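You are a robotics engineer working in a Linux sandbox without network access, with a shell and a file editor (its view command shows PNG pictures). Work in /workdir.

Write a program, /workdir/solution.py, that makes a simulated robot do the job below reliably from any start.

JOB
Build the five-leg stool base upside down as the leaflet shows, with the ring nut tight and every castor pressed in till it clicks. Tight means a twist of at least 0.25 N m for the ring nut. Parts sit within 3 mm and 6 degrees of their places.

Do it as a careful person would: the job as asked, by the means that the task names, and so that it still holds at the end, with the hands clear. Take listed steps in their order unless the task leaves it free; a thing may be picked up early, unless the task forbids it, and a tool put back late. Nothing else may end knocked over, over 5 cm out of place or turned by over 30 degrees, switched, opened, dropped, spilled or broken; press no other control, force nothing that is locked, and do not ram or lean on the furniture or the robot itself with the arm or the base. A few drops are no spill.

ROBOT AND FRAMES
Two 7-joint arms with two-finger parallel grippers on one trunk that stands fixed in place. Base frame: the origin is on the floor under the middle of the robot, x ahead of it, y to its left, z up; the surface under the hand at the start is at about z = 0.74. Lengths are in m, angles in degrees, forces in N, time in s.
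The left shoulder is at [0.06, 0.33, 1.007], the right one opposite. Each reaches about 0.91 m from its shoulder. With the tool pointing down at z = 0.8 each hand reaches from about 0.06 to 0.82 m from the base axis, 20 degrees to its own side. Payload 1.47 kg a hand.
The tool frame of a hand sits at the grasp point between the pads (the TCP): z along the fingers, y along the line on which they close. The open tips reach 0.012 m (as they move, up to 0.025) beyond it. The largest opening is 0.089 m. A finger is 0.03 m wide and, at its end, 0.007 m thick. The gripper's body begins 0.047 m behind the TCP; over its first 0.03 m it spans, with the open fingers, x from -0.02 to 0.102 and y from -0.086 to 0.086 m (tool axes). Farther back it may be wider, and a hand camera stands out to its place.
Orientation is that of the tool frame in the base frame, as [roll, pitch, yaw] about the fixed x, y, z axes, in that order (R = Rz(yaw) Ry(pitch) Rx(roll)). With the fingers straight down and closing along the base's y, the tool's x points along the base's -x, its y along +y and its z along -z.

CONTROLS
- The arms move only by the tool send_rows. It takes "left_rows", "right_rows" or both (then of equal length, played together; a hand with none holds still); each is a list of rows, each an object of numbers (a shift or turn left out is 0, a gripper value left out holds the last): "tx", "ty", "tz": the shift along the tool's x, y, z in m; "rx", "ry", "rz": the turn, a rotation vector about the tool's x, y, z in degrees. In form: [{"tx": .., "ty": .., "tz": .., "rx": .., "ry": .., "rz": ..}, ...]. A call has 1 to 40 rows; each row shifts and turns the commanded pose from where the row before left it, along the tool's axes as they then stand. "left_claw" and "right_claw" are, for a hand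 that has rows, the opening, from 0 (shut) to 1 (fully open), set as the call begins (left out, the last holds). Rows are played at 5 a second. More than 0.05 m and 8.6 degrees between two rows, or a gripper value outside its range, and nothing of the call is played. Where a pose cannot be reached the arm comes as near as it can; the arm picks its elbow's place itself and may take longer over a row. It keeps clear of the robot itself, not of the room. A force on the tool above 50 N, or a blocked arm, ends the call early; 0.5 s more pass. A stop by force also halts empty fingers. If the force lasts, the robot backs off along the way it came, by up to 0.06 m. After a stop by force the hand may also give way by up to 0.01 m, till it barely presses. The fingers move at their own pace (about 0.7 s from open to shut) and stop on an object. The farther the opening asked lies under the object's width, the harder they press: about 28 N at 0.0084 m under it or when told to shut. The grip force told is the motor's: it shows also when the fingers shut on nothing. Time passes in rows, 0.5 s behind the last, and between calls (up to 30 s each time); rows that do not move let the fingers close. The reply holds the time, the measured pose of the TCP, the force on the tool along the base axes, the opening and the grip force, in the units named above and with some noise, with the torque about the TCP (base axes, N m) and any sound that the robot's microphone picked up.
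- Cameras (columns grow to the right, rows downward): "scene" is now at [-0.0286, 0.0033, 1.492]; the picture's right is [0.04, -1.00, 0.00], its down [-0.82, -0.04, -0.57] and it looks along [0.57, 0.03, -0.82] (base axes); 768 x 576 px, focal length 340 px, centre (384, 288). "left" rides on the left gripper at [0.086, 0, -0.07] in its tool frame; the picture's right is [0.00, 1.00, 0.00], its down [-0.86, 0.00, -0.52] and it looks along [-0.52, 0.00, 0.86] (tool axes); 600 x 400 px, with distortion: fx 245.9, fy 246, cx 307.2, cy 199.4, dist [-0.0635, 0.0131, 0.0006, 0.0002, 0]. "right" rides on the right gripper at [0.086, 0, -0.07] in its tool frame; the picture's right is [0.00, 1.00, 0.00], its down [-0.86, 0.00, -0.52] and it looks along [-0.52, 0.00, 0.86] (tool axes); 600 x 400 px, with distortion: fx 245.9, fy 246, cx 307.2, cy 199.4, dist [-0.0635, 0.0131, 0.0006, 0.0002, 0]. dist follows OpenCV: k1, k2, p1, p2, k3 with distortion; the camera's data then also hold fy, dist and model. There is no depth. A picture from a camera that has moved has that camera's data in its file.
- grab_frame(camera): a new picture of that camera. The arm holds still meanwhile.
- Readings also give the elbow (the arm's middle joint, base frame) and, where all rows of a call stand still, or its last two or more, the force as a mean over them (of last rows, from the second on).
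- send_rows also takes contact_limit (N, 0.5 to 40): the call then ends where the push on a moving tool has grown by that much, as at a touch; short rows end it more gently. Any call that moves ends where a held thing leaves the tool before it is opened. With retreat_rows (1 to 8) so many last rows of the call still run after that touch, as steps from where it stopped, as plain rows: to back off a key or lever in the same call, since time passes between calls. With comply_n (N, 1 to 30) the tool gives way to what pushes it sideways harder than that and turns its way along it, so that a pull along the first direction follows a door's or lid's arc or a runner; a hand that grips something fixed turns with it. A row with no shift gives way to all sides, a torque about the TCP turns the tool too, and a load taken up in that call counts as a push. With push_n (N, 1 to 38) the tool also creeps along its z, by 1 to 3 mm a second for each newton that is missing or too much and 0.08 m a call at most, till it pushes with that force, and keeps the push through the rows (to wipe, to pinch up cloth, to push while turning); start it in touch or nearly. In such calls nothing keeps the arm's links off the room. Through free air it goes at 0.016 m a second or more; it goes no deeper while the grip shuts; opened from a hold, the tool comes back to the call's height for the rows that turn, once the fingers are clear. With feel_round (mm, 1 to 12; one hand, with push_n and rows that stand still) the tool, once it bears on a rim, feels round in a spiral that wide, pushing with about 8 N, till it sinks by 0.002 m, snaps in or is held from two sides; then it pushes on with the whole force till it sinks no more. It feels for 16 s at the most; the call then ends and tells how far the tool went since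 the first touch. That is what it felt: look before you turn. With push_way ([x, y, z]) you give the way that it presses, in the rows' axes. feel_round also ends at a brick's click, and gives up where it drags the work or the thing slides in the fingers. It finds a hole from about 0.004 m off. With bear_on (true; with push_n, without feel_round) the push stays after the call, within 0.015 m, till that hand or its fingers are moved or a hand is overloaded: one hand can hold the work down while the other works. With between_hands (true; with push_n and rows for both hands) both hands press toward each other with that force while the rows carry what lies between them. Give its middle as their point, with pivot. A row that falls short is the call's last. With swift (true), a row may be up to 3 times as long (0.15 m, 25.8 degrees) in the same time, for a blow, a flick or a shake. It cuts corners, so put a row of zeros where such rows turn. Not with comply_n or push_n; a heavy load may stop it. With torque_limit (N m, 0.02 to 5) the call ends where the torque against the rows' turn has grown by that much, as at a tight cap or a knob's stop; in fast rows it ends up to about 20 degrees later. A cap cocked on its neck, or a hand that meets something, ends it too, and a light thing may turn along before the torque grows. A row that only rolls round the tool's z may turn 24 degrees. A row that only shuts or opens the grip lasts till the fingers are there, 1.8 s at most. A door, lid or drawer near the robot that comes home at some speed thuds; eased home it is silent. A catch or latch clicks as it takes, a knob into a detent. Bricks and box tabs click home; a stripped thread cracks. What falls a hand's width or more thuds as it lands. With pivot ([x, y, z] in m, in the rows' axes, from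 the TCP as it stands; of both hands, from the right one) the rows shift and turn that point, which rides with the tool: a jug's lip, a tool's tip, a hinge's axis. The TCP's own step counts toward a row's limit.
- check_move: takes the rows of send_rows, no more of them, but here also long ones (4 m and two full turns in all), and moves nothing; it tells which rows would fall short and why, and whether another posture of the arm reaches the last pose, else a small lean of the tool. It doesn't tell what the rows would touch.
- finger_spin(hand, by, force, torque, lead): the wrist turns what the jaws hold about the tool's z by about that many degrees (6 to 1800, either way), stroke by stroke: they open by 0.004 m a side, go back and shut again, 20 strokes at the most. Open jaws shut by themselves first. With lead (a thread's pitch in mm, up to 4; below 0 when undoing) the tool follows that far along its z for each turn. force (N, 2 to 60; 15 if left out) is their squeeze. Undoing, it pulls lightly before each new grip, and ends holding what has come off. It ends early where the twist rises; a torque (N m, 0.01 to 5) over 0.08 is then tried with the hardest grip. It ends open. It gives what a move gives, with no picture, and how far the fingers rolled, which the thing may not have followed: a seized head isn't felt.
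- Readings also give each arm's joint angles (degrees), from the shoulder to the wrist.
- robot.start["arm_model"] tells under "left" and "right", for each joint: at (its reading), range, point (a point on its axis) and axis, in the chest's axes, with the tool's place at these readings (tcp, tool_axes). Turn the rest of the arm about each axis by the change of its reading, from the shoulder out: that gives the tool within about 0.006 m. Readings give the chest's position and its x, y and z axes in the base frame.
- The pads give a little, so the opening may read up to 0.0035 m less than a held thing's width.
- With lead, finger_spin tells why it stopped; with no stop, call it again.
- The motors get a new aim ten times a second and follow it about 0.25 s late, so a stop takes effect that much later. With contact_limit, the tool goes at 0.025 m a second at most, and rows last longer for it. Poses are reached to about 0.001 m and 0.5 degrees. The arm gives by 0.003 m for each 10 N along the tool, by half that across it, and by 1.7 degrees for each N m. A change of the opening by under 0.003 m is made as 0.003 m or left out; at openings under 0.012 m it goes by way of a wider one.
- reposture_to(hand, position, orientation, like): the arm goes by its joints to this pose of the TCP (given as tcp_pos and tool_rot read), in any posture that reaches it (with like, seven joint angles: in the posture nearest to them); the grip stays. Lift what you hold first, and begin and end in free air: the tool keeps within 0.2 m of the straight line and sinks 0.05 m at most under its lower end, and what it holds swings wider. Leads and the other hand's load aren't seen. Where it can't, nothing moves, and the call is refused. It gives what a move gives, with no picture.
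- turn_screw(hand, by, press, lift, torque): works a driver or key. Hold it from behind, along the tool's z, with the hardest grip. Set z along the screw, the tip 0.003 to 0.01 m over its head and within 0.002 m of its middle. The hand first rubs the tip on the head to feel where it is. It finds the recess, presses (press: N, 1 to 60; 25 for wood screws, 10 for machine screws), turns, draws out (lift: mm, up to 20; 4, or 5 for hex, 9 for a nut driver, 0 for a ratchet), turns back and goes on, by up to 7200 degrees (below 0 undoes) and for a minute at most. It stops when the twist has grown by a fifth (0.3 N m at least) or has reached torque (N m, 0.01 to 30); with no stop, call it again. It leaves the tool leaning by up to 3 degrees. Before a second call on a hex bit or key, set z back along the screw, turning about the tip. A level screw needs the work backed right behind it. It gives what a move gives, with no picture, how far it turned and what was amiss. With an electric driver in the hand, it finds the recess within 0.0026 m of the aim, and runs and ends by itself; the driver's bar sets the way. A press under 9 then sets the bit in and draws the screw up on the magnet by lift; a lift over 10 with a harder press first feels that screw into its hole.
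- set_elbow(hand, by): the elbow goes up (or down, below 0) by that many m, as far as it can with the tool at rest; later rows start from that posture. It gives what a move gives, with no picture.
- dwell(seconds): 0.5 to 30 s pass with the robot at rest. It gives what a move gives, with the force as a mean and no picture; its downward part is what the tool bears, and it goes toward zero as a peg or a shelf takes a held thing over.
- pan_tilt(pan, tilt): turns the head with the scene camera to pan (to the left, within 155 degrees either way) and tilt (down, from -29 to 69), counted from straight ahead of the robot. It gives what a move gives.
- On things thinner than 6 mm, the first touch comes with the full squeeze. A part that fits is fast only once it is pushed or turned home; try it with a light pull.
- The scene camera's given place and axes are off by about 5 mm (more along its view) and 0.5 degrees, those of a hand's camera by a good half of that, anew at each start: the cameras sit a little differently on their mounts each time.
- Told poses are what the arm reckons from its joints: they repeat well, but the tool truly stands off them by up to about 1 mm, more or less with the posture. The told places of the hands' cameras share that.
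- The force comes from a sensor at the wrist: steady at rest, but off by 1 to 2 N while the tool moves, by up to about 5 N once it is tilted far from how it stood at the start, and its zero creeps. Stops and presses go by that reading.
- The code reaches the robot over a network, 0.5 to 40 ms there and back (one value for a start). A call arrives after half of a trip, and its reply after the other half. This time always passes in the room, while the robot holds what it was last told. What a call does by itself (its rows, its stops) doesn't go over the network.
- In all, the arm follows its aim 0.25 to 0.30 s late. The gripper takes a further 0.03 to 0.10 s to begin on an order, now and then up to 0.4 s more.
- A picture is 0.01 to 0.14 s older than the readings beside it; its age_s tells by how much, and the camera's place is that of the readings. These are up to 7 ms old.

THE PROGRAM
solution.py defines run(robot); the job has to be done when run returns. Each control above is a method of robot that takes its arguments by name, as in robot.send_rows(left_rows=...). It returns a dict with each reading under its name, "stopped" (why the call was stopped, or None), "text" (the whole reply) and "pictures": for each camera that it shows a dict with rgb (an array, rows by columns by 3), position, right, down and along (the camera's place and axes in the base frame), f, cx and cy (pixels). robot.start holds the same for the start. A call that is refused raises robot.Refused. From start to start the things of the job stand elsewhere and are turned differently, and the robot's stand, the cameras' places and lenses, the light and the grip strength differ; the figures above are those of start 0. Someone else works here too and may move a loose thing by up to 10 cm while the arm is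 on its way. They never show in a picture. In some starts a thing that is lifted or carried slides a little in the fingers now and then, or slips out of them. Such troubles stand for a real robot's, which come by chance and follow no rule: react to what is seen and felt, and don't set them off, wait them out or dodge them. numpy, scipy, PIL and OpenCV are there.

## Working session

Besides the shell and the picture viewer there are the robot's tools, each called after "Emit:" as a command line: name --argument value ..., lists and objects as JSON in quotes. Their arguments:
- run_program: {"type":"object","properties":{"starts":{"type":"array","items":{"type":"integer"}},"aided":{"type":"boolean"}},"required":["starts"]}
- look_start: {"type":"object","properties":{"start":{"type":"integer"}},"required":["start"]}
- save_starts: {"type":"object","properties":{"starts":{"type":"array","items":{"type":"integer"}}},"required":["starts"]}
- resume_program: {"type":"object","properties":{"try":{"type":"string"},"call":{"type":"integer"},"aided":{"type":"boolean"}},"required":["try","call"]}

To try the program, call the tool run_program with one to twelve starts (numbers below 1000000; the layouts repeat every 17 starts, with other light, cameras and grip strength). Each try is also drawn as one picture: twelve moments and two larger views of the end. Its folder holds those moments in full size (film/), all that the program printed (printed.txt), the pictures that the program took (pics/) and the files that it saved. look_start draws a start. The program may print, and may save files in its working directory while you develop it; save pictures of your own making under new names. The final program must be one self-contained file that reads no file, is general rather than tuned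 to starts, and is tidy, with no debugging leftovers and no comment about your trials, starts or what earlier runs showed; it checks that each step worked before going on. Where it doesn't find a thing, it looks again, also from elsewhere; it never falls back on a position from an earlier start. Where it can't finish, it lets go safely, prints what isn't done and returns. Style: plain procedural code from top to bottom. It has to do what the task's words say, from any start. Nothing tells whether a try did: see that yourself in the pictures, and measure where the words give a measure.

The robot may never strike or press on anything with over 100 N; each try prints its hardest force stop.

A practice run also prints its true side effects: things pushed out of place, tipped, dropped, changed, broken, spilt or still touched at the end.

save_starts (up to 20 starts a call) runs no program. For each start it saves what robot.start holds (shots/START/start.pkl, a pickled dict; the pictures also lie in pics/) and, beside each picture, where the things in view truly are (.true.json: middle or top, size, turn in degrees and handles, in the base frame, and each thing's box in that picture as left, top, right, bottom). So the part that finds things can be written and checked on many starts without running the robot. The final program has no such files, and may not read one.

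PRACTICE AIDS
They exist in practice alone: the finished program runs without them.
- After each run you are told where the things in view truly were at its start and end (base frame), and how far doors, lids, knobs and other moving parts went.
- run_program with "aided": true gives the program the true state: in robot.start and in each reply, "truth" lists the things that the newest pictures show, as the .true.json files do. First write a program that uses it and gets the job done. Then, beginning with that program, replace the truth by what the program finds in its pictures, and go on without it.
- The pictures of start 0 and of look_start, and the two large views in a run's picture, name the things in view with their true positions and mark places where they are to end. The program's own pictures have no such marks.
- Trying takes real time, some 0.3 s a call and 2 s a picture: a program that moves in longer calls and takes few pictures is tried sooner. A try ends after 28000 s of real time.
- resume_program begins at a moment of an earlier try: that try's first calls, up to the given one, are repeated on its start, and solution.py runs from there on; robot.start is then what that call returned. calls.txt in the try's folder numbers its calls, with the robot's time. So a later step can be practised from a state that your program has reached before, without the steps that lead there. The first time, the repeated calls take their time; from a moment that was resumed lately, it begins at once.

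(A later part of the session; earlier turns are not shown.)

```bash
cd /workdir && cat src/a_geometry.py src/b_arm.py
```

```text
import heapq

import cv2
import numpy as np
from scipy import ndimage, optimize
from scipy.spatial.transform import Rotation

HANDS = ("left", "right")
X, Y, Z = np.eye(3)

# What the program knows: the robot's last readings and what it has seen of the room.
ROBOT = {"link": None, "now": None, "arm": {}, "mount": {}, "rest": {}, "held": {}, "heard": ""}
ROOM = {"table": 0.74, "front": None, "wall": None, "leaflet": None, "parts": []}


class Failed(Exception):
    """A step did not work."""


def require(condition, trouble):
    if not condition:
        raise Failed(trouble)


# ---------------------------------------------------------------- poses

def pose(rotation=None, place=(0, 0, 0)):
    result = np.eye(4)
    if rotation is not None:
        result[:3, :3] = rotation
    result[:3, 3] = place
    return result


def shift(x=0.0, y=0.0, z=0.0):
    return pose(None, (x, y, z))


def turn(axis, degrees):
    return pose(Rotation.from_rotvec(np.radians(degrees) * np.asarray(axis, float)).as_matrix())


def nudge(six):
    """The pose for a shift and a rotation vector (m, rad), or a stack of poses for a stack of them."""
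    six = np.asarray(six, float)
    result = np.tile(np.eye(4), (*six.shape[:-1], 1, 1))
    result[..., :3, :3], result[..., :3, 3] = Rotation.from_rotvec(six[..., 3:]).as_matrix(), six[..., :3]
    return result


def inverse(frame):
    return np.linalg.inv(frame)


def apply(frame, points):
    """Points carried by one pose or by a stack of poses."""
    return points @ np.swapaxes(frame[..., :3, :3], -1, -2) + frame[..., None, :3, 3]


def unit(vectors):
    return vectors / np.maximum(np.linalg.norm(vectors, axis=-1, keepdims=True), 1e-12)


def length(vectors):
    return np.linalg.norm(vectors, axis=-1)


def angle_between(a, b):
    return np.degrees(np.arccos(np.clip(np.sum(unit(a) * unit(b), -1), -1, 1)))


def turn_between(a, b):
    """Degrees between the orientations of two poses."""
    return np.degrees(Rotation.from_matrix(a[:3, :3].T @ b[:3, :3]).magnitude())


def heading_of(vector):
    return np.degrees(np.arctan2(vector[1], vector[0]))


def downward(place, heading, pitch=0.0, roll=0.0):
    """A tool pose: fingers down, camera toward heading, then pitched and rolled."""
    return shift(*place) @ turn(Z, heading) @ turn(X, 180) @ turn(Y, pitch) @ turn(X, roll)
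# ---------------------------------------------------------------- the arms

FULL_OPENING = 0.0889


def command(name, **arguments):
    """Call the robot and keep its readings and what it heard."""
    reply = getattr(ROBOT["link"], name)(**arguments)
    ROBOT["heard"] += "".join(line for line in reply["text"].splitlines() if line.startswith("heard"))
    if "left_tcp_pos" in reply:
        ROBOT["now"] = reply
    return reply


def reading(hand, name):
    return np.array(ROBOT["now"][hand + "_" + name], float)


def tool(hand):
    rotation = Rotation.from_euler("xyz", reading(hand, "tool_rot"), degrees=True)
    return pose(rotation.as_matrix(), reading(hand, "tcp_pos"))


def joints(hand):
    return np.radians(reading(hand, "joint angles"))


def opening(hand):
    return float(reading(hand, "gripper_width"))


def other(hand):
    return HANDS[hand == "left"]


def shoulder(hand):
    return ROBOT["arm"][hand]["point"][0]


def learn_arms(start):
    chest = pose(np.array(start["chest axes"]).T, start["chest position"])
    for hand in HANDS:
        model = start["arm_model"][hand]
        axes = Rotation.from_matrix(np.array(model["tool_axes"]).T).as_matrix()
        ROBOT["arm"][hand] = {
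            "at": np.radians(model["at"]),
            "range": np.radians(model["range"]),
            "point": apply(chest, np.array(model["point"])),
            "axis": unit(np.array(model["axis"]) @ chest[:3, :3].T),
            "tool": chest @ pose(axes, model["tcp"]),
            "side": 1 if hand == "right" else -1,
        }


def forward(hand, postures):
    """Tool poses, joint points and joint axes for a stack of postures."""
    arm = ROBOT["arm"][hand]
    chain = np.tile(np.eye(4), (len(postures), 1, 1))
    points, axes = [], []
    for j, (point, axis) in enumerate(zip(arm["point"], arm["axis"])):
        points.append(chain[:, :3, :3] @ point + chain[:, :3, 3])
        axes.append(chain[:, :3, :3] @ axis)
        angle = (postures[:, j] - arm["at"][j])[:, None, None]
        cross = np.cross(np.eye(3), axis)
        step = np.tile(np.eye(4), (len(postures), 1, 1))
        step[:, :3, :3] += np.sin(angle) * cross + (1 - np.cos(angle)) * (cross @ cross)
        step[:, :3, 3] = point - step[:, :3, :3] @ point
        chain = chain @ step
    return chain @ arm["tool"], np.stack(points, 1), np.stack(axes, 1)


def settle_joints(hand, targets, postures):
    """Bring postures to the target tool poses with the third joint kept as it is; tells which got there."""
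    postures, live = postures.copy(), np.arange(len(postures))
    for _ in range(16):
        tools, points, axes = forward(hand, postures[live])
        miss = Rotation.from_matrix(targets[live, :3, :3] @ tools[:, :3, :3].transpose(0, 2, 1))
        error = np.hstack([targets[live, :3, 3] - tools[:, :3, 3], 0.3 * miss.as_rotvec()])
        rates = np.concatenate([np.cross(axes, tools[:, None, :3, 3] - points), 0.3 * axes], 2)
        rates[:, 2] = 0
        normal = rates.transpose(0, 2, 1) @ rates + 1e-4 * np.eye(6)
        step = (rates @ np.linalg.solve(normal, error[..., None]))[..., 0]
        postures[live] += step / np.maximum(1, np.abs(step).max(1, keepdims=True) / 0.5)
        postures[:, 3] = np.clip(postures[:, 3], 0.4, np.pi)
        live = live[length(error) > 1e-3]
        if len(live) == 0:
            break
    postures[:, ::2] = (postures[:, ::2] + np.pi) % (2 * np.pi) - np.pi
    return postures, ~np.isin(np.arange(len(postures)), live)


def arm_balls(hand, postures):
    """Balls that cover the arm from the shoulder to the hand: centres and radii."""
    tools, points, axes = forward(hand, postures)
    axes = axes * ROBOT["arm"][hand]["side"]
    root, elbow, wrist = points[:, 0], points[:, 3], points[:, 4]
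    tcp, out, along = tools[:, :3, 3], tools[:, :3, 0], tools[:, :3, 2]
    balls = [
        (root + 0.075 * axes[:, 1], 0.06),
        (root + 0.06 * axes[:, 1] + 0.1 * axes[:, 2], 0.06),
        (root + 0.19 * axes[:, 2], 0.055),
        (elbow, 0.06),
        (elbow - 0.075 * axes[:, 3], 0.055),
        (wrist - 0.25 * axes[:, 4] - 0.05 * axes[:, 3], 0.055),
        (wrist - 0.17 * axes[:, 4], 0.05),
        (wrist - 0.08 * axes[:, 4] - 0.015 * axes[:, 5], 0.055),
        (wrist - 0.02 * axes[:, 5], 0.055),
        (wrist + 0.02 * axes[:, 5], 0.05),
        (tcp - 0.255 * along, 0.05),
        (tcp - 0.19 * along, 0.048),
        (tcp - 0.125 * along, 0.052),
        (tcp - 0.07 * along + 0.08 * out, 0.03),
    ]
    return np.stack([ball[0] for ball in balls], 1), np.array([ball[1] for ball in balls])


def room_gap(points):
    """Distance of points from the table, the walls and the leaflet."""
    x, y, z = np.moveaxis(points, -1, 0)
    behind, aside, _ = np.moveaxis(apply(inverse(ROOM["leaflet"]), points), -1, 0)
    leaflet = np.maximum.reduce([-behind, np.abs(aside) - 0.215, z - ROOM["table"] - 0.28])
    return np.minimum.reduce([z - ROOM["table"], y - ROOM["wall"], ROOM["front"] + 0.72 - x, leaflet])


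def arm_gap(hand, postures, beside=None):
    """Least distance of the arm from the room and, given its posture, from the other arm."""
    centres, radii = arm_balls(hand, postures)
    gap = (room_gap(centres) - radii).min(1)
    if beside is not None:
        others, sizes = arm_balls(other(hand), beside[None])
        between = length(centres[:, :, None] - others) - radii[:, None] - sizes
        gap = np.minimum(gap, between.min((1, 2)) - 0.01)
    return gap


def strain(hand, postures, beside=None):
    """How awkward postures are: near a joint's end, stretched, folded or close to the room."""
    low, high = ROBOT["arm"][hand]["range"].T
    spare = np.degrees(np.minimum(postures - low, high - postures)).min(1)
    angles = np.degrees(postures)
    gap = arm_gap(hand, postures, beside)
    cost = (np.maximum(0, 35 - spare) / 20) ** 2
    cost += (np.maximum(0, 55 - angles[:, 3]) / 20) ** 2
    cost += (np.maximum(0, 25 - np.abs(angles[:, 5])) / 25) ** 2
    cost += (np.maximum(0, 0.06 - gap) / 0.03) ** 2
    cost += (angles[:, 2] / 70) ** 2 + (angles[:, 4] / 150) ** 2
    return np.where((spare > 9) & (gap > 0.015) & (angles[:, 3] > 33), cost, np.inf)


def postures_for(hand, targets, beside=None, near=None, then=None):
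    """The easiest posture for each target tool pose, and its strain (inf: out of reach).

    With then, each posture must also lead on smoothly to that tool pose.
    """
    side = ROBOT["arm"][hand]["side"]
    wrists = targets[:, :3, 3] - 0.247 * targets[:, :3, 2] - shoulder(hand)
    best, least = np.zeros((len(targets), 7)), np.full(len(targets), np.inf)
    for seeds in ([(0, 0)], [(0, 85), (0, -85), (35, 0), (-35, 0), (70, 0), (-70, 0)]):
        which = np.repeat(np.flatnonzero((least > 0.6) & (length(wrists) < 0.76)), len(seeds))
        if len(which) == 0:
            break
        postures = np.resize(np.radians([[0, 10, swing, 90, roll, 70, 0] for swing, roll in seeds]), (len(which), 7))
        postures[:, 0] = side * np.arctan2(wrists[which, 1], wrists[which, 0]) - 0.7 * postures[:, 2]
        rest = forward(hand, postures)[0][:, :3, :3].transpose(0, 2, 1) @ targets[which, :3, :3]
        postures[:, 6] = side * np.arctan2(rest[:, 1, 0] - rest[:, 0, 1], rest[:, 0, 0] + rest[:, 1, 1])
        postures, reached = settle_joints(hand, targets[which], postures)
        cost = np.where(reached, strain(hand, postures, beside), np.inf)
        if then is not None:
            onward, reached = settle_joints(hand, then[which], postures)
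            reached &= np.abs(onward - postures).max(1) < 0.8
            cost = np.where(reached, np.maximum(cost, strain(hand, onward, beside)), np.inf)
        if near is not None:
            cost += np.abs(postures - near).max(1) / 5
        for k in np.argsort(cost)[::-1]:
            if cost[k] < least[which[k]]:
                best[which[k]], least[which[k]] = postures[k], cost[k]
    return best, least
```

```bash
cd /workdir && cat src/c_shapes.py src/d_models.py src/e_sight.py
```

```text
# ---------------------------------------------------------------- solid models (sizes in mm)

def drum(paint, radius, low, high, bore=0.0, top=None, arc=(0, 360), at=np.eye(4)):
    """A round piece about z, tapering to the radius top; a piece without paint is a cut."""
    top = radius if top is None else top

    def holds(p):
        rho = np.hypot(p[..., 0], p[..., 1])
        outer = radius + (top - radius) * (p[..., 2] - low) / (high - low)
        inside = (p[..., 2] > low) & (p[..., 2] < high) & (rho < outer) & (rho >= bore)
        if arc[1] - arc[0] < 360:
            inside &= (np.degrees(np.arctan2(p[..., 1], p[..., 0])) - arc[0]) % 360 < arc[1] - arc[0]
        return inside

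    def rim(r, z, degrees):
        angle = np.radians(degrees)
        return np.stack([r * np.cos(angle), r * np.sin(angle), z + 0 * angle], -1)

    curves = []
    for r, z in ((radius, low), (top, high), (bore, low), (bore, high)):
        if r > 0:
            count = int((arc[1] - arc[0]) / 360 * (16 + 2.2 * r)) + 1
            degrees = arc[0] + (arc[1] - arc[0]) * (np.arange(count) + 0.5) / count
            curves.append((rim(r, z, degrees), rim(1, 0, degrees + 90)))
    if arc[1] - arc[0] < 360:
        curves += [line(rim(r, low, end), rim(r, high, end)) for r in (radius, bore) for end in arc]
    return {"paint": paint, "at": at, "holds": holds, "curves": curves, "side": (radius, top, low, high)}


def brick(paint, start, end, half, low, high, half_end=None, high_end=None, at=np.eye(4)):
    """A block along x that may narrow and slope toward its end."""
    half_end = half if half_end is None else half_end
    high_end = high if high_end is None else high_end

    def holds(p):
        share = (p[..., 0] - start) / (end - start)
        return ((share > 0) & (share < 1) & (np.abs(p[..., 1]) < half + (half_end - half) * share)
                & (p[..., 2] > low) & (p[..., 2] < high + (high_end - high) * share))

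    faces = [np.array([[x, -y, low], [x, y, low], [x, y, z], [x, -y, z]], float)
             for x, y, z in ((start, half, high), (end, half_end, high_end))]
    curves = [line(faces[0][k], faces[1][k]) for k in range(4)]
    curves += [line(face[k], face[k - 1]) for face in faces for k in range(4)]
    return {"paint": paint, "at": at, "holds": holds, "curves": curves, "side": None}


def line(a, b):
    count = int(np.sqrt(length(b - a)) * 1.3 + 0.37) + 1
    share = (np.arange(count)[:, None] + 0.7) / (count + 0.4)
    return a + (b - a) * share, np.tile(unit(b - a), (count, 1))


def paint_at(pieces, points):
    """For each point the index of the piece that it lies in, or -1."""
    result = np.full(points.shape[:-1], -1, np.int8)
    for index, piece in enumerate(pieces):
        local = (points - piece["at"][:3, 3].astype(points.dtype)) @ piece["at"][:3, :3].astype(points.dtype)
        result[piece["holds"](local)] = index if piece["paint"] else -1
    return result


def build(pieces, cell=1):
    """A model in metres: its sharp edges, round sides, distance field and surface points."""
    points = np.vstack([apply(p["at"], curve[0]) for p in pieces for curve in p["curves"]])
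    tangents = np.vstack([curve[1] @ p["at"][:3, :3].T for p in pieces for curve in p["curves"]])
    across = unit(np.cross(tangents, [0.21, 0.37, 0.9]))
    angle = np.radians(np.arange(0, 360, 15))[:, None, None]
    around = np.cos(angle) * across + np.sin(angle) * np.cross(tangents, across)
    free = paint_at(pieces, points + 0.25 * around) < 0
    sharp = (free.mean(0) > 0.57) & (free.mean(0) < 0.92)
    outward = unit((around * free[..., None]).sum(0))

    corner = np.floor(points.min(0)) - 3.5 * cell
    cells = np.indices(np.ceil((points.max(0) - corner) / cell + 4).astype(int), np.float32)
    index = paint_at(pieces, np.moveaxis(cells, 0, -1) * cell + corner.astype(np.float32))
    solid = index >= 0
    field = np.where(solid, 0.5 - ndimage.distance_transform_edt(solid),
                     ndimage.distance_transform_edt(~solid) - 0.5).astype(np.float32)
    skin = np.random.default_rng(0).permutation(np.argwhere(field == -0.5))
    skin = skin[np.sort(np.unique(skin // 4, axis=0, return_index=True)[1])]
    smooth = ndimage.gaussian_filter(field, 1.2)
    normals = unit(np.stack([np.gradient(smooth, axis=k)[tuple(skin.T)] for k in range(3)], 1))
    return {
        "edges": points[sharp] / 1000, "tangents": tangents[sharp], "outward": outward[sharp],
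        "sides": [(p["at"], *p["side"]) for p in pieces if p["side"] and p["paint"]],
        "cell": cell / 1000, "corner": corner / 1000, "field": field * (cell / 1000),
        "middle": (np.argwhere(solid).mean(0) * cell + corner) / 1000,
        "skin": ((skin + 0.5 * normals) * cell + corner) / 1000, "normals": normals,
        "paints": np.array([piece["paint"] or "" for piece in pieces])[index[tuple(skin.T)]],
    }


def distance_to(model, points):
    """Signed distance of points (in the model's frame) from its surface."""
    cells = (points - model["corner"]) / model["cell"]
    inner = np.clip(cells, 0, np.array(model["field"].shape) - 1)
    near = model["field"][tuple(np.moveaxis(np.rint(inner).astype(int), -1, 0))]
    return near + length(cells - inner) * model["cell"]


def outline(model, eye):
    """All edges of a model and the horizons of its round sides as seen from eye."""
    points, tangents, outward = [model["edges"]], [model["tangents"]], [model["outward"]]
    for at, radius, top, low, high in model["sides"]:
        local = (eye * 1000 - at[:3, 3]) @ at[:3, :3]
        level = radius + (top - radius) * (local[2] - low) / (high - low)
        swing = np.arccos(np.clip(level / max(np.hypot(local[0], local[1]), 1e-6), -1, 1))
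        for angle in np.arctan2(local[1], local[0]) + np.array([swing, -swing]):
            ray = np.array([np.cos(angle), np.sin(angle), 0])
            along, direction = line(radius * ray + low * Z, top * ray + high * Z)
            points.append(apply(at, along) / 1000)
            tangents.append(direction @ at[:3, :3].T)
            outward.append(np.tile(at[:3, :3] @ ray, (len(along), 1)))
    return np.vstack(points), np.vstack(tangents), np.vstack(outward)
def hub_pieces():
    pieces = [drum("metal", 62, 0, 46), drum("metal", 19.4, 46, 73.8, 13.85),
              drum("metal", 19.4, 73.8, 75.7, 13.85, top=17.2)]
    for k in range(5):
        at = turn(Z, 72 * k)
        pieces += [brick(None, 34.15, 46.4, 13.15, 7.8, 46, at=at), brick(None, 45, 63, 7.27, 7.8, 46, at=at),
                   brick(None, 60, 61.57, 7.27, 7.8, 46, at=at)]
    return pieces


def leg_pieces():
    return [brick("black", 0, 10.6, 12.43, 9, 45.8), brick("black", 9.6, 29.8, 6.5, 7.8, 45.8),
            brick("black", 28.8, 194, 17.9, 0, 45.3, 12.95, 25.3),
            drum("black", 14.95, 0, 39.8, at=shift(202.4)), drum(None, 8.33, 8, 39.8, at=shift(202.4))]


def castor_pieces():
    axle = shift(19.2, 0, 59) @ turn(X, 90)
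    pieces = [drum("steel", 3.5, 0, 2.6, top=5.48), drum("steel", 5.48, 2.6, 27.6),
              drum("black", 10.6, 26.45, 52), drum(None, 26, -23.45, 23.45, at=axle),
              drum("black", 28.65, -23.45, 23.45, 26, arc=(170.2, 311.5), at=axle),
              drum("black", 20, -6, 6, at=axle)]
    for at in (axle, axle @ turn(X, 180)):
        pieces += [drum("tyre", 23.9, 4.85, 14, top=25, at=at), drum("tyre", 25, 14, 23.1, top=23.9, at=at),
                   drum("black", 18.9, 22.1, 23.9, at=at)]
    return pieces


def tray_pieces():
    pieces = [brick("wood", -210.4, 210.4, 130.3, 0, 12), brick("wood", -196.4, 168.8, 14.2, 11, 40, at=shift(0, -88)),
              drum("wood", 15.6, 11, 18.3, at=shift(-80, 69))]
    for k in range(5):
        pieces += [drum(None, 5.7, 12, 40, at=shift(84 * k - 182, -88)),
                   drum("wood", 4.2, 11, 22.6, at=shift(84 * k - 168, -17.6))]
    return pieces


MODELS = {
    "hub": build(hub_pieces()),
    "leg": build(leg_pieces()),
    "plate": build([drum("brass", 57.5, 0, 4.1, 19.85), drum("brass", 26, 3, 16, 19.85)]),
    "nut": build([drum("orange", 27.7, 0, 18, 19.6)]),
    "insert": build([drum("white", 7.9, 0, 26.4, 5.8), drum("white", 11.6, 25.4, 31.1, 5.8)]),
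    "castor": build(castor_pieces()),
    "tray": build(tray_pieces(), 2),
    "board": build([brick("wood", -210, 210, 125, 0, 12)], 2),
    "leaflet": build([brick("white", 0, 4, 210, 0, 320)], 2),
}

BOARDS = ("tray", "board")
WHEEL = shift(0.0192, 0, 0.059)
RACK_HOLES = np.array([[0.084 * k - 0.182, -0.088, 0.015] for k in range(5)])
LEG_SEATS = [turn(Z, 72 * k) @ shift(0.035) for k in range(5)]
SOCKET = shift(0.2024)
INSERT_SEAT, CASTOR_SEAT = SOCKET @ shift(z=0.0155), SOCKET @ shift(z=0.0237)


# ---------------------------------------------------------------- the things on the table

def parts_of(*kinds, state=None):
    return [part for part in ROOM["parts"] if part["kind"] in kinds and state in (None, part["state"])]


def loose_parts():
    return parts_of("leg", "plate", "nut", "insert", "castor", state="loose")


def without(things, *parts):
    return [thing for thing in things if not any(thing is part for part in parts)]


def things_but(*parts):
    """Everything on the table, without these parts and what the hands hold."""
    return without(ROOM["parts"], *parts, *ROBOT["held"].values())


def middle_of(part):
    return apply(part["pose"], MODELS[part["kind"]]["middle"][None])[0]


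def gap_to(things, points, most=0.04):
    """Distance of points from these things, up to most."""
    gap = np.full(points.shape[:-1], most)
    low = points[..., 2] < ROOM["table"] + 0.14 + most
    spots, nearest = points[low], gap[low]
    for thing in things:
        model = MODELS[thing["kind"]]
        body = apply(thing["pose"], model["skin"][::5])
        near = ((spots > body.min(0) - most - 0.005) & (spots < body.max(0) + most + 0.005)).all(1)
        nearest[near] = np.minimum(nearest[near], distance_to(model, apply(inverse(thing["pose"]), spots[near])))
    gap[low] = nearest
    return gap


def floor_under(points):
    """The height of the table or the board under each point."""
    flat = points * [1, 1, 0] + (ROOM["table"] + 0.006) * Z
    return ROOM["table"] + 0.012 * (gap_to(parts_of(*BOARDS), flat, 0.002) < 0)


def grounded(kind, frames):
    """Poses lowered or raised till the thing touches the table or a board."""
    skin = apply(frames, MODELS[kind]["skin"][:600])
    result = frames.copy()
    result[..., 2, 3] += np.max(floor_under(skin) - skin[..., 2], -1)
    return result


def riders_of(part):
    """The parts that are fitted to this one."""
    return [thing for thing in ROOM["parts"] if thing["state"] == "built" and thing["base"] is part]


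def move(part, frame):
    """Note a part's new pose, and that of everything fitted to it."""
    for rider in riders_of(part):
        move(rider, frame @ inverse(part["pose"]) @ rider["pose"])
    part["pose"] = frame
# ---------------------------------------------------------------- pictures

PIXEL_SHIFT = np.array([-0.5, 0.55])
CLOSE_UP = (12, 6, 3, 2.5)


def tip_reach(width):
    """How far the fingertips stand beyond the TCP at this opening."""
    return np.sqrt(0.055 ** 2 - (0.0355 - (FULL_OPENING - width) / 2) ** 2) - 0.030


def hand_boxes(width):
    """Boxes (middles and half sizes, tool frame) that cover the fingers, the body and the camera."""
    half, tip = width / 2, tip_reach(width)
    spans = []
    for side in (1, -1):
        for x, inner, outer, back, front in ((0.015, half, half + 0.007, tip - 0.022, tip),
                                             (0.015, half, half + 0.012, tip - 0.047, tip - 0.022),
                                             (0.016, half, half + 0.04, tip - 0.075, tip - 0.047),
                                             (0.018, 0.02, 0.055 + half / 2, -0.1, tip - 0.075)):
            spans.append([(-x, x), sorted((side * inner, side * outer)), (back, front)])
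    spans.append([(-0.022, 0.022), (-0.03, 0.03), (-0.09, -0.047)])
    spans.append([(-0.04, 0.04), (-0.05, 0.05), (-0.17, -0.077)])
    spans.append([(0.062, 0.104), (-0.02, 0.02), (-0.11, -0.047)])
    spans = np.array(spans)
    return spans.mean(2), (spans[..., 1] - spans[..., 0]) / 2


def camera_of(view):
    """The camera's true pose: the told one, put right by what was learnt of its mount."""
    return view["told"] @ ROBOT["mount"][view["camera"]]


def make_view(camera, picture):
    axes = np.array([picture["right"], picture["down"], picture["along"]]).T
    told = pose(Rotation.from_matrix(axes).as_matrix(), picture["position"])
    smooth = cv2.GaussianBlur(picture["rgb"].astype(np.float32), (0, 0), 0.7)
    slopes = [np.rint(cv2.Sobel(smooth, cv2.CV_32F, dx, 1 - dx, scale=2)).astype(np.int16) for dx in (1, 0)]
    return {
        "camera": camera, "told": told, "rgb": picture["rgb"], "slopes": slopes,
        "grain": float(np.median(np.abs(slopes[0]))) / 16 + 0.25,
        "focus": np.array([picture["f"], picture.get("fy", picture["f"])]),
        "centre": np.array([picture["cx"], picture["cy"]]) + PIXEL_SHIFT,
        "lens": picture.get("dist", np.zeros(5)),
        "hands": {hand: (tool(hand), opening(hand), joints(hand)) for hand in HANDS},
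        "load": [{"kind": part["kind"], "pose": tool(hand) @ part["in_hand"]}
                 for hand, part in ROBOT["held"].items() if hand == camera],
    }


def pixels(view, points):
    """Where points, given in the camera's frame, show in its picture."""
    depth = np.maximum(points[..., 2], 1e-3)
    x, y = np.clip(points[..., 0] / depth, -2, 2), np.clip(points[..., 1] / depth, -2, 2)
    k1, k2, p1, p2, k3 = view["lens"]
    r2 = x * x + y * y
    gain = 1 + r2 * (k1 + r2 * (k2 + r2 * k3))
    bent = np.stack([x * gain + 2 * p1 * x * y + p2 * (r2 + 2 * x * x),
                     y * gain + p1 * (r2 + 2 * y * y) + 2 * p2 * x * y], -1)
    return bent * view["focus"] + view["centre"]


def in_picture(view, spots, margin=3):
    rows, columns = view["rgb"].shape[:2]
    return ((spots > margin) & (spots < np.array([columns, rows]) - 1 - margin)).all(-1)


def sample(image, spots):
    """The image's values at a two-dimensional array of pixel places."""
    return cv2.remap(image, spots.astype(np.float32), None, cv2.INTER_LINEAR, borderMode=cv2.BORDER_REPLICATE)


def behind_hands(view, points, margin=0.0015):
    """Which points (base frame) are hidden from the camera by a hand or an arm."""
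    eye = camera_of(view)[:3, 3]
    hidden = np.zeros(len(points), bool)
    for hand, (frame, width, posture) in view["hands"].items():
        middles, halves = hand_boxes(width)
        if hand == view["camera"]:
            middles, halves = middles[:-1], halves[:-1]
        else:
            centres, radii = arm_balls(hand, posture[None])
            rays = points - eye
            share = np.clip((centres[0] - eye) @ rays.T / (rays * rays).sum(1), 0, 1)
            hidden |= (length(eye + share[..., None] * rays - centres[0][:, None]) < radii[:, None] + 0.01).any(0)
        start = apply(inverse(frame), eye[None])
        rays = apply(inverse(frame), points) - start + 1e-9
        ends = [(middles[:, None] + side * (halves[:, None] + margin) - start) / rays for side in (1, -1)]
        enter, leave = np.minimum(*ends).max(2), np.maximum(*ends).min(2)
        hidden |= ((enter < leave) & (enter < 1) & (leave > 0)).any(0)
    return hidden


RAY_STEPS = np.concatenate([np.arange(0.001, 0.012, 0.0012), np.geomspace(0.013, 0.16, 26)])[:, None, None]


def behind_parts(eye, points, parts):
    """Which points (base frame) are hidden from eye by these parts."""
    hidden = np.zeros(len(points), bool)
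    if len(points):
        trail = points + RAY_STEPS * unit(eye - points)
        low, high = trail.min((0, 1)), trail.max((0, 1))
        for part in parts:
            model = MODELS[part["kind"]]
            skin = apply(part["pose"], model["skin"][:80])
            if (skin.max(0) > low - 0.01).all() and (skin.min(0) < high + 0.01).all():
                hidden |= (distance_to(model, apply(inverse(part["pose"]), trail)) < 0).any(0)
    return hidden


def seen_edges(view, kind, seen_at, others):
    """The visible edge points (part's frame) of a part that stands at seen_at in the camera's frame."""
    camera = camera_of(view)
    model, frame = MODELS[kind], camera @ seen_at
    points, tangents, outward = outline(model, inverse(seen_at)[:3, 3])
    local = apply(seen_at, points)
    keep = in_picture(view, pixels(view, local)) & (local[:, 2] > 0.03)
    keep &= np.abs(np.sum(unit(local) * (tangents @ seen_at[:3, :3].T), 1)) < 0.94
    keep &= distance_to(model, points) < 1.2 * model["cell"]
    lifted = apply(frame, points + 0.9 * model["cell"] * outward)
    keep[keep] = ~behind_hands(view, apply(frame, points[keep]))
    keep[keep] = ~behind_parts(camera[:3, 3], lifted[keep], [{"kind": kind, "pose": frame}, *view["load"], *others])
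    return points[keep], tangents[keep]


def find_edges(view, spots, normals, reach):
    """Along each normal: where the picture has edges (pixels from the spot) and how clear they are."""
    step = 0.5 if reach < 6 else 1.0
    offsets = np.arange(-reach - step, reach + 1.5 * step, step)
    sideways = normals[:, ::-1] * [1, -1]
    trail = spots[:, None] + offsets[:, None] * normals[:, None]
    dx, dy = (sum(sample(slope, trail + aside * sideways[:, None]) for aside in (-1.3, 0, 1.3)) / 48
              for slope in view["slopes"])
    across = length(dx * normals[:, None, None, 0] + dy * normals[:, None, None, 1]) / np.sqrt(3)
    along = length(dx * sideways[:, None, None, 0] + dy * sideways[:, None, None, 1]) / np.sqrt(3)
    before, here, after = across[:, :-2], across[:, 1:-1], across[:, 2:]
    peak = (here > before) & (here >= after)
    places = offsets[1:-1] + step * 0.5 * (after - before) / np.maximum(2 * here - before - after, 1e-6) * peak
    clear = np.maximum(0, here - 1.2 * along[:, 1:-1] - 1.3 * view["grain"])
    return places, peak * clear / (clear + 2.5)


def align(sightings, place, spread, reaches):
    """Fit models' edges to pictures.

    A sighting is (view, kind, parts that may hide it); place(values) gives, for each sighting, the
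    part's pose in the camera's frame; spread is how far each value is expected to be from zero.
    Returns the values and, for each sighting, how many edge points are borne out and how many should show.
    """
    values = np.zeros(len(spread))
    for reach in reaches:
        poses = place(values)
        trials = np.array([place(values + 1e-5 * change) for change in np.eye(len(values))])
        rates, places, clear, owners = [], [], [], []
        for k, (view, kind, others) in enumerate(sightings):
            points, tangents = seen_edges(view, kind, poses[k], others)
            if len(points) == 0:
                continue
            spots = pixels(view, apply(poses[k], points))
            normals = unit(pixels(view, apply(poses[k], points + 1e-4 * tangents)) - spots)[:, ::-1] * [1, -1]
            rates.append(((pixels(view, apply(trials[:, k], points)) - spots) * normals).sum(2).T / 1e-5)
            found = find_edges(view, spots, normals, reach)
            places.append(found[0])
            clear.append(found[1])
            owners += [k] * len(points)
        if not rates:
            return values, np.zeros(len(sightings)), np.zeros(len(sightings))
        rates, places, clear = np.vstack(rates) * spread, np.vstack(places), np.vstack(clear)
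        change = np.zeros(len(values))
        for blur in np.geomspace(reach / 2, max(0.6, reach / 8), 10):
            pull = clear * np.exp(-0.5 * ((places - (rates @ change)[:, None]) / blur) ** 2)
            total = pull.sum(1)
            weight = total / (total + 0.2)
            goal = (pull * places).sum(1) / (total + 1e-9)
            weighted = rates.T * weight / 2.0
            change = np.linalg.solve(weighted @ rates + np.eye(len(values)), weighted @ goal - values / spread)
        values = values + change * spread
    return values, np.bincount(owners, weight, len(sightings)), np.bincount(owners, None, len(sightings))


def in_si(spread):
    """Shifts in mm and turns in degrees, as metres and radians."""
    return np.array(spread) * ([0.001] * 3 + [np.pi / 180] * 3)


def refit(part, views, spread, reaches=(8, 4, 2.5), others=(), axes=None, riders=()):
    """A part's pose fitted to pictures, with the share of its edge points that they bear out.

    The spread is in mm and degrees, along axes or else the base's. Riders are parts that move along,
    each with the play that it has in its own frame; they are fitted too.
    """
    group, middle = [part] + [rider for rider, _ in riders], pose(axes, middle_of(part))
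    cameras = np.array([inverse(camera_of(view)) for view in views]).reshape(-1, 1, 4, 4)
    members = inverse(middle) @ np.array([member["pose"] for member in group])

    def poses_at(values):
        plays = nudge(np.vstack([np.zeros(6), values[6:].reshape(-1, 6)]))
        return middle @ nudge(values[:6]) @ members @ plays

    sightings = [(view, member["kind"], without([*group, *others], member)) for view in views for member in group]
    spreads = in_si([spread] + [play for _, play in riders]).ravel()
    values, *counts = align(sightings, lambda values: (cameras @ poses_at(values)).reshape(-1, 4, 4), spreads, reaches)
    borne, due = np.reshape(counts, (2, -1, len(group))).sum(1)
    fits = [{"kind": member["kind"], "pose": frame, "share": good / max(count, 50), "proof": good - 0.3 * count}
            for member, frame, good, count in zip(group, poses_at(values), borne, due)]
    return {**fits[0], "riders": fits[1:]}


def calibrate(views, hub):
    """Learn how a camera sits on its mount from its pictures of the hub; False where they don't agree."""
    camera, points = views[0]["camera"], MODELS["hub"]["skin"][:60]
    fits = [refit(hub, [view], (5, 5, 5, 1, 1, 3), CLOSE_UP) for view in views]
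    seen = [pixels(view, apply(inverse(camera_of(view)) @ fit["pose"], points)) for view, fit in zip(views, fits)]
    spread = in_si([(3, 3, 3, 0.35, 0.35, 0.35), (3, 3, 0.3, 0.02, 0.02, 2)]).ravel()

    def misses(values):
        mount, slide = nudge(values.reshape(2, 6))
        spots = [pixels(view, apply(inverse(view["told"] @ mount) @ hub["pose"] @ slide, points)) for view in views]
        return np.append(np.subtract(spots, seen) / 2, values / spread)

    result = optimize.least_squares(misses, np.zeros(12), x_scale=spread)
    if min(fit["share"] for fit in fits) < 0.3 or result.fun[:-12].std() > 0.5:
        return False
    ROBOT["mount"][camera] = nudge(result.x[:6])
    return True
```

```bash
cd /workdir && cat src/f_finding.py
```

```text
# ---------------------------------------------------------------- finding things

PAINTS = ("black", "tyre", "white", "orange", "brass", "wood", "edge")
VOXEL = 0.004

# The ways in which each kind of thing may lie, and the turns about the upright to try for each.
LIES = {
    "leaflet": [(turn(Y, 30), range(-24, 25, 3))],
    "tray": [(np.eye(4), range(-30, 31, 3))],
    "board": [(np.eye(4), range(-45, 46, 3))],
    "hub": [(np.eye(4), range(0, 72, 6))],
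    "plate": [(np.eye(4), [0])],
    "nut": [(np.eye(4), [0]), (turn(Y, 90), range(0, 180, 15))],
    "leg": [(turn(X, roll), range(first, first + 180, 5)) for roll in (0, 90, -90, 180) for first in (0, 180)],
    "castor": [(lie, range(0, 360, 15)) for lie in
               [turn(Y, pitch) for pitch in (3, -125, -92, 55, 120, 170)] + [turn(X, 90), turn(X, -90)]],
    "insert": [(np.eye(4), [0]), (turn(Y, 180), [0])]
              + [(turn(Y, 81.5), range(first, first + 180, 20)) for first in (0, 180)],
}

# What a fit needs to count: its share of edges and its tint; and how many guesses are tried at one place.
PROOF = {"tray": (0.15, 0.3, 2), "board": (0.15, 0.3, 2), "hub": (0.25, 0, 2), "plate": (0.3, 0.35, 2),
         "nut": (0.25, 0.6, 2), "leg": (0.3, 0.4, 6), "castor": (0.3, 0.5, 1), "insert": (0.3, 0.25, 4)}
WAYS = unit(np.random.default_rng(0).normal(size=(400, 3)))


def ramp(values, zero, one):
    return np.clip((values - zero) / (one - zero), 0, 1)


def grid_of(xs, ys, z):
    return np.stack(np.broadcast_arrays(xs[:, None], ys[None], z), -1).astype(np.float32)


def robot_mask(view):
    """Where the picture shows a hand or an arm."""
    mask = np.zeros(view["rgb"].shape[:2], np.uint8)
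    back = inverse(camera_of(view))
    corners = np.array([[x, y, z] for x in (-1, 1) for y in (-1, 1) for z in (-1, 1)])
    for hand, (frame, width, posture) in view["hands"].items():
        middles, halves = hand_boxes(width)
        shapes = list(apply(back @ frame, middles[:, None] + (halves[:, None] + 0.002) * corners))
        if hand == view["camera"]:
            shapes = shapes[:-2]
        else:
            centres, radii = arm_balls(hand, posture[None])
            balls = apply(back, centres[0])[:, None] + radii[:, None, None] * corners
            shapes += [np.vstack(pair) for pair in zip(balls, balls[1:])]
        for shape in shapes:
            if shape[:, 2].min() > 0.005:
                cv2.fillConvexPoly(mask, cv2.convexHull(pixels(view, shape).astype(np.int32)), 1)
    return mask


def shown(view, points, mask):
    """Where points (base frame) lie in the picture, and how much that view counts for them."""
    local = apply(inverse(camera_of(view)).astype(np.float32), points)
    spots = pixels(view, local)
    free = in_picture(view, spots) & (local[..., 2] > 0.05) & (sample(mask, spots) == 0)
    return spots, free * (camera_of(view)[2, 3] - points[..., 2]) ** 2 / length(local) ** 3


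def even_colours(view, mask):
    """The picture's colours as shares of the bare table's."""
    rgb = cv2.GaussianBlur(view["rgb"].astype(np.float32), (0, 0), 0.8) + 3
    table = grid_of(ROOM["front"] + np.arange(0.02, 0.6, 0.008), np.arange(ROOM["wall"], 0.62, 0.008), ROOM["table"])
    spots, weight = shown(view, table, mask)
    colours = sample(rgb, spots)[weight > 0] if weight.any() else rgb.reshape(-1, 3)
    level = np.percentile(colours[:, 0], 60)
    grey = colours[(colours[:, 2] > 0.8 * colours[:, 0]) & (colours[:, 0] > 0.6 * level)]
    rgb /= level * (np.median(grey / grey[:, :1], 0) if len(grey) > 20 else 1)
    around = cv2.medianBlur((np.clip(rgb[::4, ::4, 0], 0.8, 1.3) * 150).astype(np.uint8), 21) / np.float32(150)
    return rgb / cv2.resize(around, rgb.shape[1::-1])[..., None]


def paint_maps(view):
    """For each paint, how well each pixel fits it (0 to 255), and the robot's mask."""
    if "paints" not in view:
        mask = robot_mask(view)
        red, green, blue = np.moveaxis(even_colours(view, mask), -1, 0)
        greenness, blueness = green / red, blue / red
        slope = length(np.hypot(*np.float32(view["slopes"]))) / 28 / (view["rgb"].mean(2) + 20)
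        maps = [ramp(red, 0.68, 0.48) * ramp(blueness, 0.6, 0.75),
                ramp(red, 0.25, 0.45) * ramp(red, 0.98, 0.82) * ramp(blueness, 0.8, 0.92),
                ramp(blue, 1.02, 1.22),
                ramp(greenness, 0.72, 0.6),
                ramp(blueness, 0.56, 0.46) * ramp(greenness, 0.6, 0.7),
                ramp(blueness, 0.86, 0.76) * ramp(greenness, 0.62, 0.72),
                cv2.GaussianBlur(cv2.dilate(ramp(slope, 0.015, 0.05), np.ones((2, 2))), (0, 0), 1.0)]
        view["paints"] = (255 * np.stack(maps, -1)).astype(np.uint8), mask
    return view["paints"]


def paint_volume(views, low, high):
    """For each paint and voxel over a patch of the table, the share of the views that show the paint there."""
    xs, ys = (np.arange(a, b, VOXEL) for a, b in zip(low, high))
    layers = []
    for z in ROOM["table"] + np.arange(0, 0.112, VOXEL):
        total, weights = 0, 0.2
        for view in views:
            maps, mask = paint_maps(view)
            spots, weight = shown(view, grid_of(xs, ys, z), mask)
            total, weights = total + sample(maps, spots) * weight[..., None], weights + weight
        layers.append((total / weights[..., None]).astype(np.uint8))
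    return {"paints": np.ascontiguousarray(np.moveaxis(layers, -1, 0)), "low": np.array(low), "views": views}


def resting(kind, lie, height):
    """The pose of a thing that lies so, with its middle over the origin and its lowest point at height."""
    model = MODELS[kind]
    x, y, _ = apply(lie, model["middle"][None])[0]
    return shift(-x, -y, height - apply(lie, model["skin"])[:, 2].min()) @ lie


def marks_of(kind, frame):
    """Groups of points by which a thing is known from above: each with its places, paints and weight."""
    model, body = MODELS[kind], [{"kind": kind, "pose": frame}]
    skin, edges = apply(frame, model["skin"]), apply(frame, model["edges"])
    top = ROOM["table"] + 0.105
    faces = np.flatnonzero((model["normals"] @ frame[2, :3] > 0.45) & (skin[:, 2] < top) & (model["paints"] != "steel"))
    faces = faces[:200][~behind_parts(frame[:3, 3] + 9 * Z, skin[faces[:200]] + 0.003 * Z, body)][:100]
    paints = np.array([PAINTS.index(paint if paint in PAINTS else "edge") for paint in model["paints"][faces]])
    lifted = apply(frame, model["edges"] + model["cell"] * model["outward"])
    edges = edges[~behind_parts(frame[:3, 3] + 9 * Z, lifted, body) & (edges[:, 2] < top)]
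    edges = edges[::len(edges) // 100 + 1]

    rim = cv2.convexHull(skin[skin[:, 2] < top, :2].astype(np.float32))[:, 0]
    steps = np.concatenate([[0], np.cumsum(length(np.roll(rim, -1, 0) - rim))])
    along = np.linspace(0, steps[-1], 40, endpoint=False)
    rim = np.stack([np.interp(along, steps[:-1], values, period=steps[-1]) for values in rim.T], 1)
    rim += 0.009 * unit(np.roll(rim, -1, 0) - np.roll(rim, 1, 0))[:, ::-1] * [1, -1]
    nearest = length(rim[:, None] - skin[faces, :2]).argmin(1)
    return [(skin[faces], paints, 0.1 if kind == "hub" else 0.7),
            (edges, np.full(len(edges), PAINTS.index("edge")), 0.9 if kind == "hub" else 0.5),
            (np.column_stack([rim, skin[faces[nearest], 2]]), paints[nearest], -0.5)]


def guesses(volume, kind):
    """Poses at which the volume's paints look like this kind of thing, with their scores, the best first."""
    rows, columns = volume["paints"].shape[2:]
    margin, found = 75, []
    padded = np.pad(volume["paints"], ((0, 0), (0, 0), (margin, margin), (margin, margin)))
    for lie, headings in LIES[kind]:
        best, which, frames = np.zeros((rows, columns), np.float32), np.zeros((rows, columns), int), []
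        for height in [0.0] if kind in ("leaflet", "hub", *BOARDS) else [0.002, 0.019 if kind == "plate" else 0.014]:
            frame = resting(kind, lie, ROOM["table"] + height)
            marks = marks_of(kind, frame)
            for heading in headings:
                score = np.zeros((rows, columns), np.float32)
                for points, paints, weight in marks:
                    cells = np.rint((apply(turn(Z, heading), points) - ROOM["table"] * Z) / VOXEL).astype(int)
                    total = np.zeros((rows, columns), np.uint16)
                    for (i, j, k), paint in zip(cells + [margin, margin, 0], paints):
                        total += padded[paint, max(k, 0), i:i + rows, j:j + columns]
                    score += total * np.float32(weight / 255 / len(points))
                which[score > best] = len(frames)
                best = np.maximum(best, score)
                frames.append(turn(Z, heading) @ frame)
        for cell in np.argwhere((best == ndimage.maximum_filter(best, 5)) & (best > 0.15)):
            found.append((float(best[tuple(cell)]), shift(*(volume["low"] + VOXEL * cell)) @ frames[which[tuple(cell)]]))
    return sorted(found, key=lambda guess: -guess[0])


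def best_views(views, point, count):
    weights = np.array([shown(view, point[None, None], paint_maps(view)[1])[1].item() for view in views])
    return [views[k] for k in np.argsort(-weights)[:count] if weights[k] > 0]


def overlap(part, things):
    """The share of a part's surface that lies inside the room's walls or in the place of another part."""
    skin = apply(part["pose"], MODELS[part["kind"]]["skin"][:300])
    rivals = [thing for thing in things if thing["kind"] not in BOARDS or part["kind"] in BOARDS]
    return np.mean((gap_to(rivals, skin, 0.002) < 0.001) | (room_gap(skin) < -0.006))


def sunk(kind, frames, things):
    """Whether a thing at each of these poses would be sunk into the table or one of these things."""
    skin = apply(frames, MODELS[kind]["skin"][:600])
    return np.sum(np.minimum(skin[..., 2] - ROOM["table"], gap_to(things, skin, 0.002)) < -0.003, -1) > 2


def tint(part, views, things):
    """How well the pictures' colours suit a part at its pose, from 0 to 1."""
    model, total, count = MODELS[part["kind"]], 0.0, 1e-6
    known = np.flatnonzero(np.isin(model["paints"], PAINTS))[:500]
    points, normals = apply(part["pose"], model["skin"][known]), model["normals"][known] @ part["pose"][:3, :3].T
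    paints = np.array([PAINTS.index(paint) for paint in model["paints"][known]], int)
    for view in views:
        eye = camera_of(view)[:3, 3]
        spots = pixels(view, apply(inverse(camera_of(view)), points))
        seen = in_picture(view, spots) & (np.sum(normals * unit(eye - points), 1) > 0.4) & (normals[:, 2] > 0.3)
        seen[seen] = ~behind_hands(view, points[seen])
        seen[seen] = ~behind_parts(eye, (points + 0.001 * normals)[seen], [part, *things])
        if seen.any():
            total += sample(paint_maps(view)[0], spots[None, seen])[0, np.arange(seen.sum()), paints[seen]].sum() / 255
            count += seen.sum()
    return total / count if len(known) else 1.0


def facing(kind):
    """For each of the ways to look at a model, how much of each surface point shows."""
    model = MODELS[kind]
    if "facing" not in model:
        points, normals, body = model["skin"][:300], model["normals"][:300], [{"kind": kind, "pose": np.eye(4)}]
        model["facing"] = np.array([np.maximum(0, normals @ way - 0.15)
                                    * ~behind_parts(way, points + 0.001 * normals, body) for way in WAYS], np.float32)
    return model["facing"]


def castor_likeness(frames, shaded, count):
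    """How well the light and dark of a castor at each pose matches the pictures."""
    model, total, area = MODELS["castor"], 0, 1
    base, gain = np.where(model["paints"][:count] == "black", [[0.26], [0.09]], [[0.55], [0.3]])
    want = np.log(base + gain * np.maximum(0, frames[:, 2, :3] @ model["normals"][:count].T)).astype(np.float32)
    for view, image in shaded:
        seen = (inverse(camera_of(view)) @ frames).astype(np.float32)
        way = -np.einsum("nij,ni->nj", seen[:, :3, :3], apply(seen, model["middle"][None])[:, 0])
        spots = pixels(view, apply(seen, model["skin"][:count].astype(np.float32)))
        shade, grey, free = np.moveaxis(sample(image, spots), -1, 0)
        weight = facing("castor")[(way @ WAYS.T).argmax(1), :count] * free * in_picture(view, spots)
        size = weight.sum(1) + 1e-3
        weight /= size[:, None]
        a, b = (values - (weight * values).sum(1, keepdims=True) for values in (shade, want))
        pattern = (weight * a * b).sum(1) / np.sqrt(((weight * a * a).sum(1) + 0.01) * ((weight * b * b).sum(1) + 0.01))
        level = (weight * grey * np.exp(-0.5 * ((shade - want) / 0.3) ** 2)).sum(1)
        total, area = total + (pattern + level) / 2 * size, area + size
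    return total / area


def jiggled(frames, distance, degrees, dice):
    """Castor poses shaken about their middles; every fourth is also spun about one of its axes."""
    spins = dice.normal(size=(len(frames), 3)) * degrees
    count = len(spins[1::4])
    spins[1::4] += np.eye(3)[dice.integers(0, 3, count)] * dice.uniform(-180, 180, (count, 1))
    moves = np.tile(np.eye(4), (len(frames), 1, 1))
    moves[:, :3, :3] = Rotation.from_rotvec(spins, degrees=True).as_matrix()
    moves[:, :3, 3] = dice.normal(size=(len(frames), 3)) * distance
    middle = shift(*MODELS["castor"]["middle"])
    return frames @ middle @ moves @ inverse(middle)


def castor_poses(frame, views):
    """Up to three different poses near this one at which the pictures' shades look like a castor."""
    shaded, dice = [], np.random.default_rng(0)
    for view in views:
        mask = paint_maps(view)[1]
        red, green, blue = np.moveaxis(even_colours(view, mask), -1, 0)
        shaded.append((view, np.stack([np.log(green), ramp(blue / red, 0.72, 0.86), 1 - mask], -1).astype(np.float32)))
    frames = np.vstack([[frame] * 50, jiggled(np.array([frame] * 3000), 0.006, 150, dice)])
    scores = castor_likeness(frames, shaded, 100)
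    for keep, tries, step in ((300, 8, 5), (200, 8, 4), (100, 12, 3), (50, 16, 2.5), (25, 16, 2), (12, 24, 1.5)):
        best = frames[np.argsort(-scores)[:keep]]
        frames = jiggled(np.repeat(best, tries, 0), step / 1000, 2.6 * step, dice)
        frames[::tries] = best
        scores = castor_likeness(frames, shaded, 100 if keep > 50 else 300).reshape(keep, tries)
        frames, scores = frames[tries * np.arange(keep) + scores.argmax(1)], scores.max(1)
    chosen = []
    for k in np.argsort(-scores):
        if scores[k] > 0.42 and all(turn_between(frames[k], earlier) > 12 for earlier in chosen):
            chosen.append(frames[k])
    return chosen[:3]


def castor_holes():
    """The points at which the tip of a castor that stands in the rack or in a socket comes to rest."""
    holes = [apply(tray["pose"], RACK_HOLES) for tray in parts_of("tray")]
    return np.vstack([np.zeros(3), *holes, *[(leg["pose"] @ CASTOR_SEAT)[:3, 3] for leg in parts_of("leg", state="built")]])


def castor_fit(guess, views, things):
    """A castor's wheels are fitted first, then its stem: upright in a hole, or where it shows best."""
    def fitted(frames, spread, reaches):
        fits = [refit({"kind": "castor", "pose": frame}, views, spread, reaches, things) for frame in frames]
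        return sorted(fits, key=lambda fit: -fit["proof"])

    wheels = fitted([guess["pose"], *castor_poses(guess["pose"], views)], (3, 3, 3, 5, 5, 5), (6, 4, 2.5))[0]
    if wheels["share"] < 0.25:
        return wheels
    frames = np.array([wheels["pose"] @ WHEEL @ turn(Z, side) @ turn(Y, degrees) @ inverse(WHEEL)
                       for side in (0, 180) for degrees in range(0, 360, 2)])
    clear = ~sunk("castor", frames[::5], things)
    best = fitted(frames[::5][clear | ~clear.any()], (0.5, 0.5, 0.5, 2, 2, 2), (2.5,))[:4]
    free = fitted([fit["pose"] for fit in best], (2, 2, 2, 3, 3, 3), (3, 2.5, 2.5))[0]
    misses = length(frames[:, None, :3, 3] - castor_holes()).min(1) + (frames[:, 2, 2] < 0.966)
    if misses.min() < 0.01:
        axle = frames[misses.argmin()] @ WHEEL
        upright = shift(*axle[:3, 3]) @ turn(Z, heading_of(axle[:3, 1]) - 90) @ inverse(WHEEL)
        standing = fitted([upright], (2, 2, 2, 0.05, 0.05, 3), (3, 2.5, 2.5))[0]
        if standing["proof"] > 0.8 * free["proof"]:
            return {**standing, "firm": True}
    return free


def level_fit(guess, views, things):
    """A free fit, replaced by one that stands level if the pictures suit that as well."""
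    kind = guess["kind"]
    if kind in (*BOARDS, "hub"):
        return {**refit(guess, views, (8, 8, 0.1, 0.05, 0.05, 3), (10, 6, 4, 3, 2.5), things), "firm": True}
    fit = refit(guess, views, (4, 4, 5, 8, 8, 8), (10, 6, 4, 3, 2.5), things)
    if fit["share"] > 0.25 and angle_between(fit["pose"][:3, 2], Z) < 25:
        level = shift(*middle_of(fit)) @ turn(Z, heading_of(fit["pose"][:3, 0])) @ shift(*-MODELS[kind]["middle"])
        for frame, rise in ((grounded(kind, level), 0.1), (level, 2)):
            trial = refit({"kind": kind, "pose": frame}, views, (3, 3, rise, 0.05, 0.05, 2), (5, 3, 2.5), things)
            if trial["share"] > 0.88 * fit["share"] and not sunk(kind, trial["pose"], things):
                return {**trial, "firm": True}
    return fit


def full_fit(guess, views, things):
    return (castor_fit if guess["kind"] == "castor" else level_fit)(guess, views, things)


def proven(fit, views, things):
    """Whether the pictures' edges and colours bear a fit out; its tint is noted."""
    least_share, least_tint, _ = PROOF[fit["kind"]]
    fit["tint"] = min(tint(fit, views, things), 0.7)
    return fit["share"] > 0.5 or (fit["share"] > least_share and fit["tint"] > least_tint)


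def find(volume, kind, count, things):
    """Up to count things of a kind, apart from these things, that the volume's pictures bear out."""
    fits, tried = [], np.zeros((0, 3))
    least_share, _, per_place = PROOF[kind]
    for _, frame in guesses(volume, kind):
        guess = {"kind": kind, "pose": frame}
        middle, sure = middle_of(guess), [fit for fit in fits if fit["share"] > least_share + 0.12]
        if len(tried) == per_place * (count + 3) + 10 or (len(sure) >= count and len(tried) > count + 1):
            break
        if middle[0] < ROOM["front"] - 0.015 or np.sum(length(tried - middle) < 0.03) >= per_place:
            continue
        below = middle - np.arange(0, 0.08, 0.01)[:, None] * Z
        if overlap(guess, things + sure) > 0.3 or gap_to(without(things + sure, *parts_of(*BOARDS)), below).min() < 0:
            continue
        views = best_views(volume["views"], middle, 5)
        if len(views) < 2:
            continue
        tried = np.vstack([tried, middle])
        fit = full_fit(guess, views, things)
        if proven(fit, views, things) and overlap(fit, things + sure) < 0.12:
            fits.append(fit)
    found = []
    for fit in sorted(fits, key=lambda fit: -fit["share"] - 0.4 * fit["tint"]):
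        if len(found) < count and overlap(fit, things + found) < 0.12:
            found.append({"firm": False, "state": "loose", "base": None, "shunned": [], "stops": [], **fit})
    return found
```

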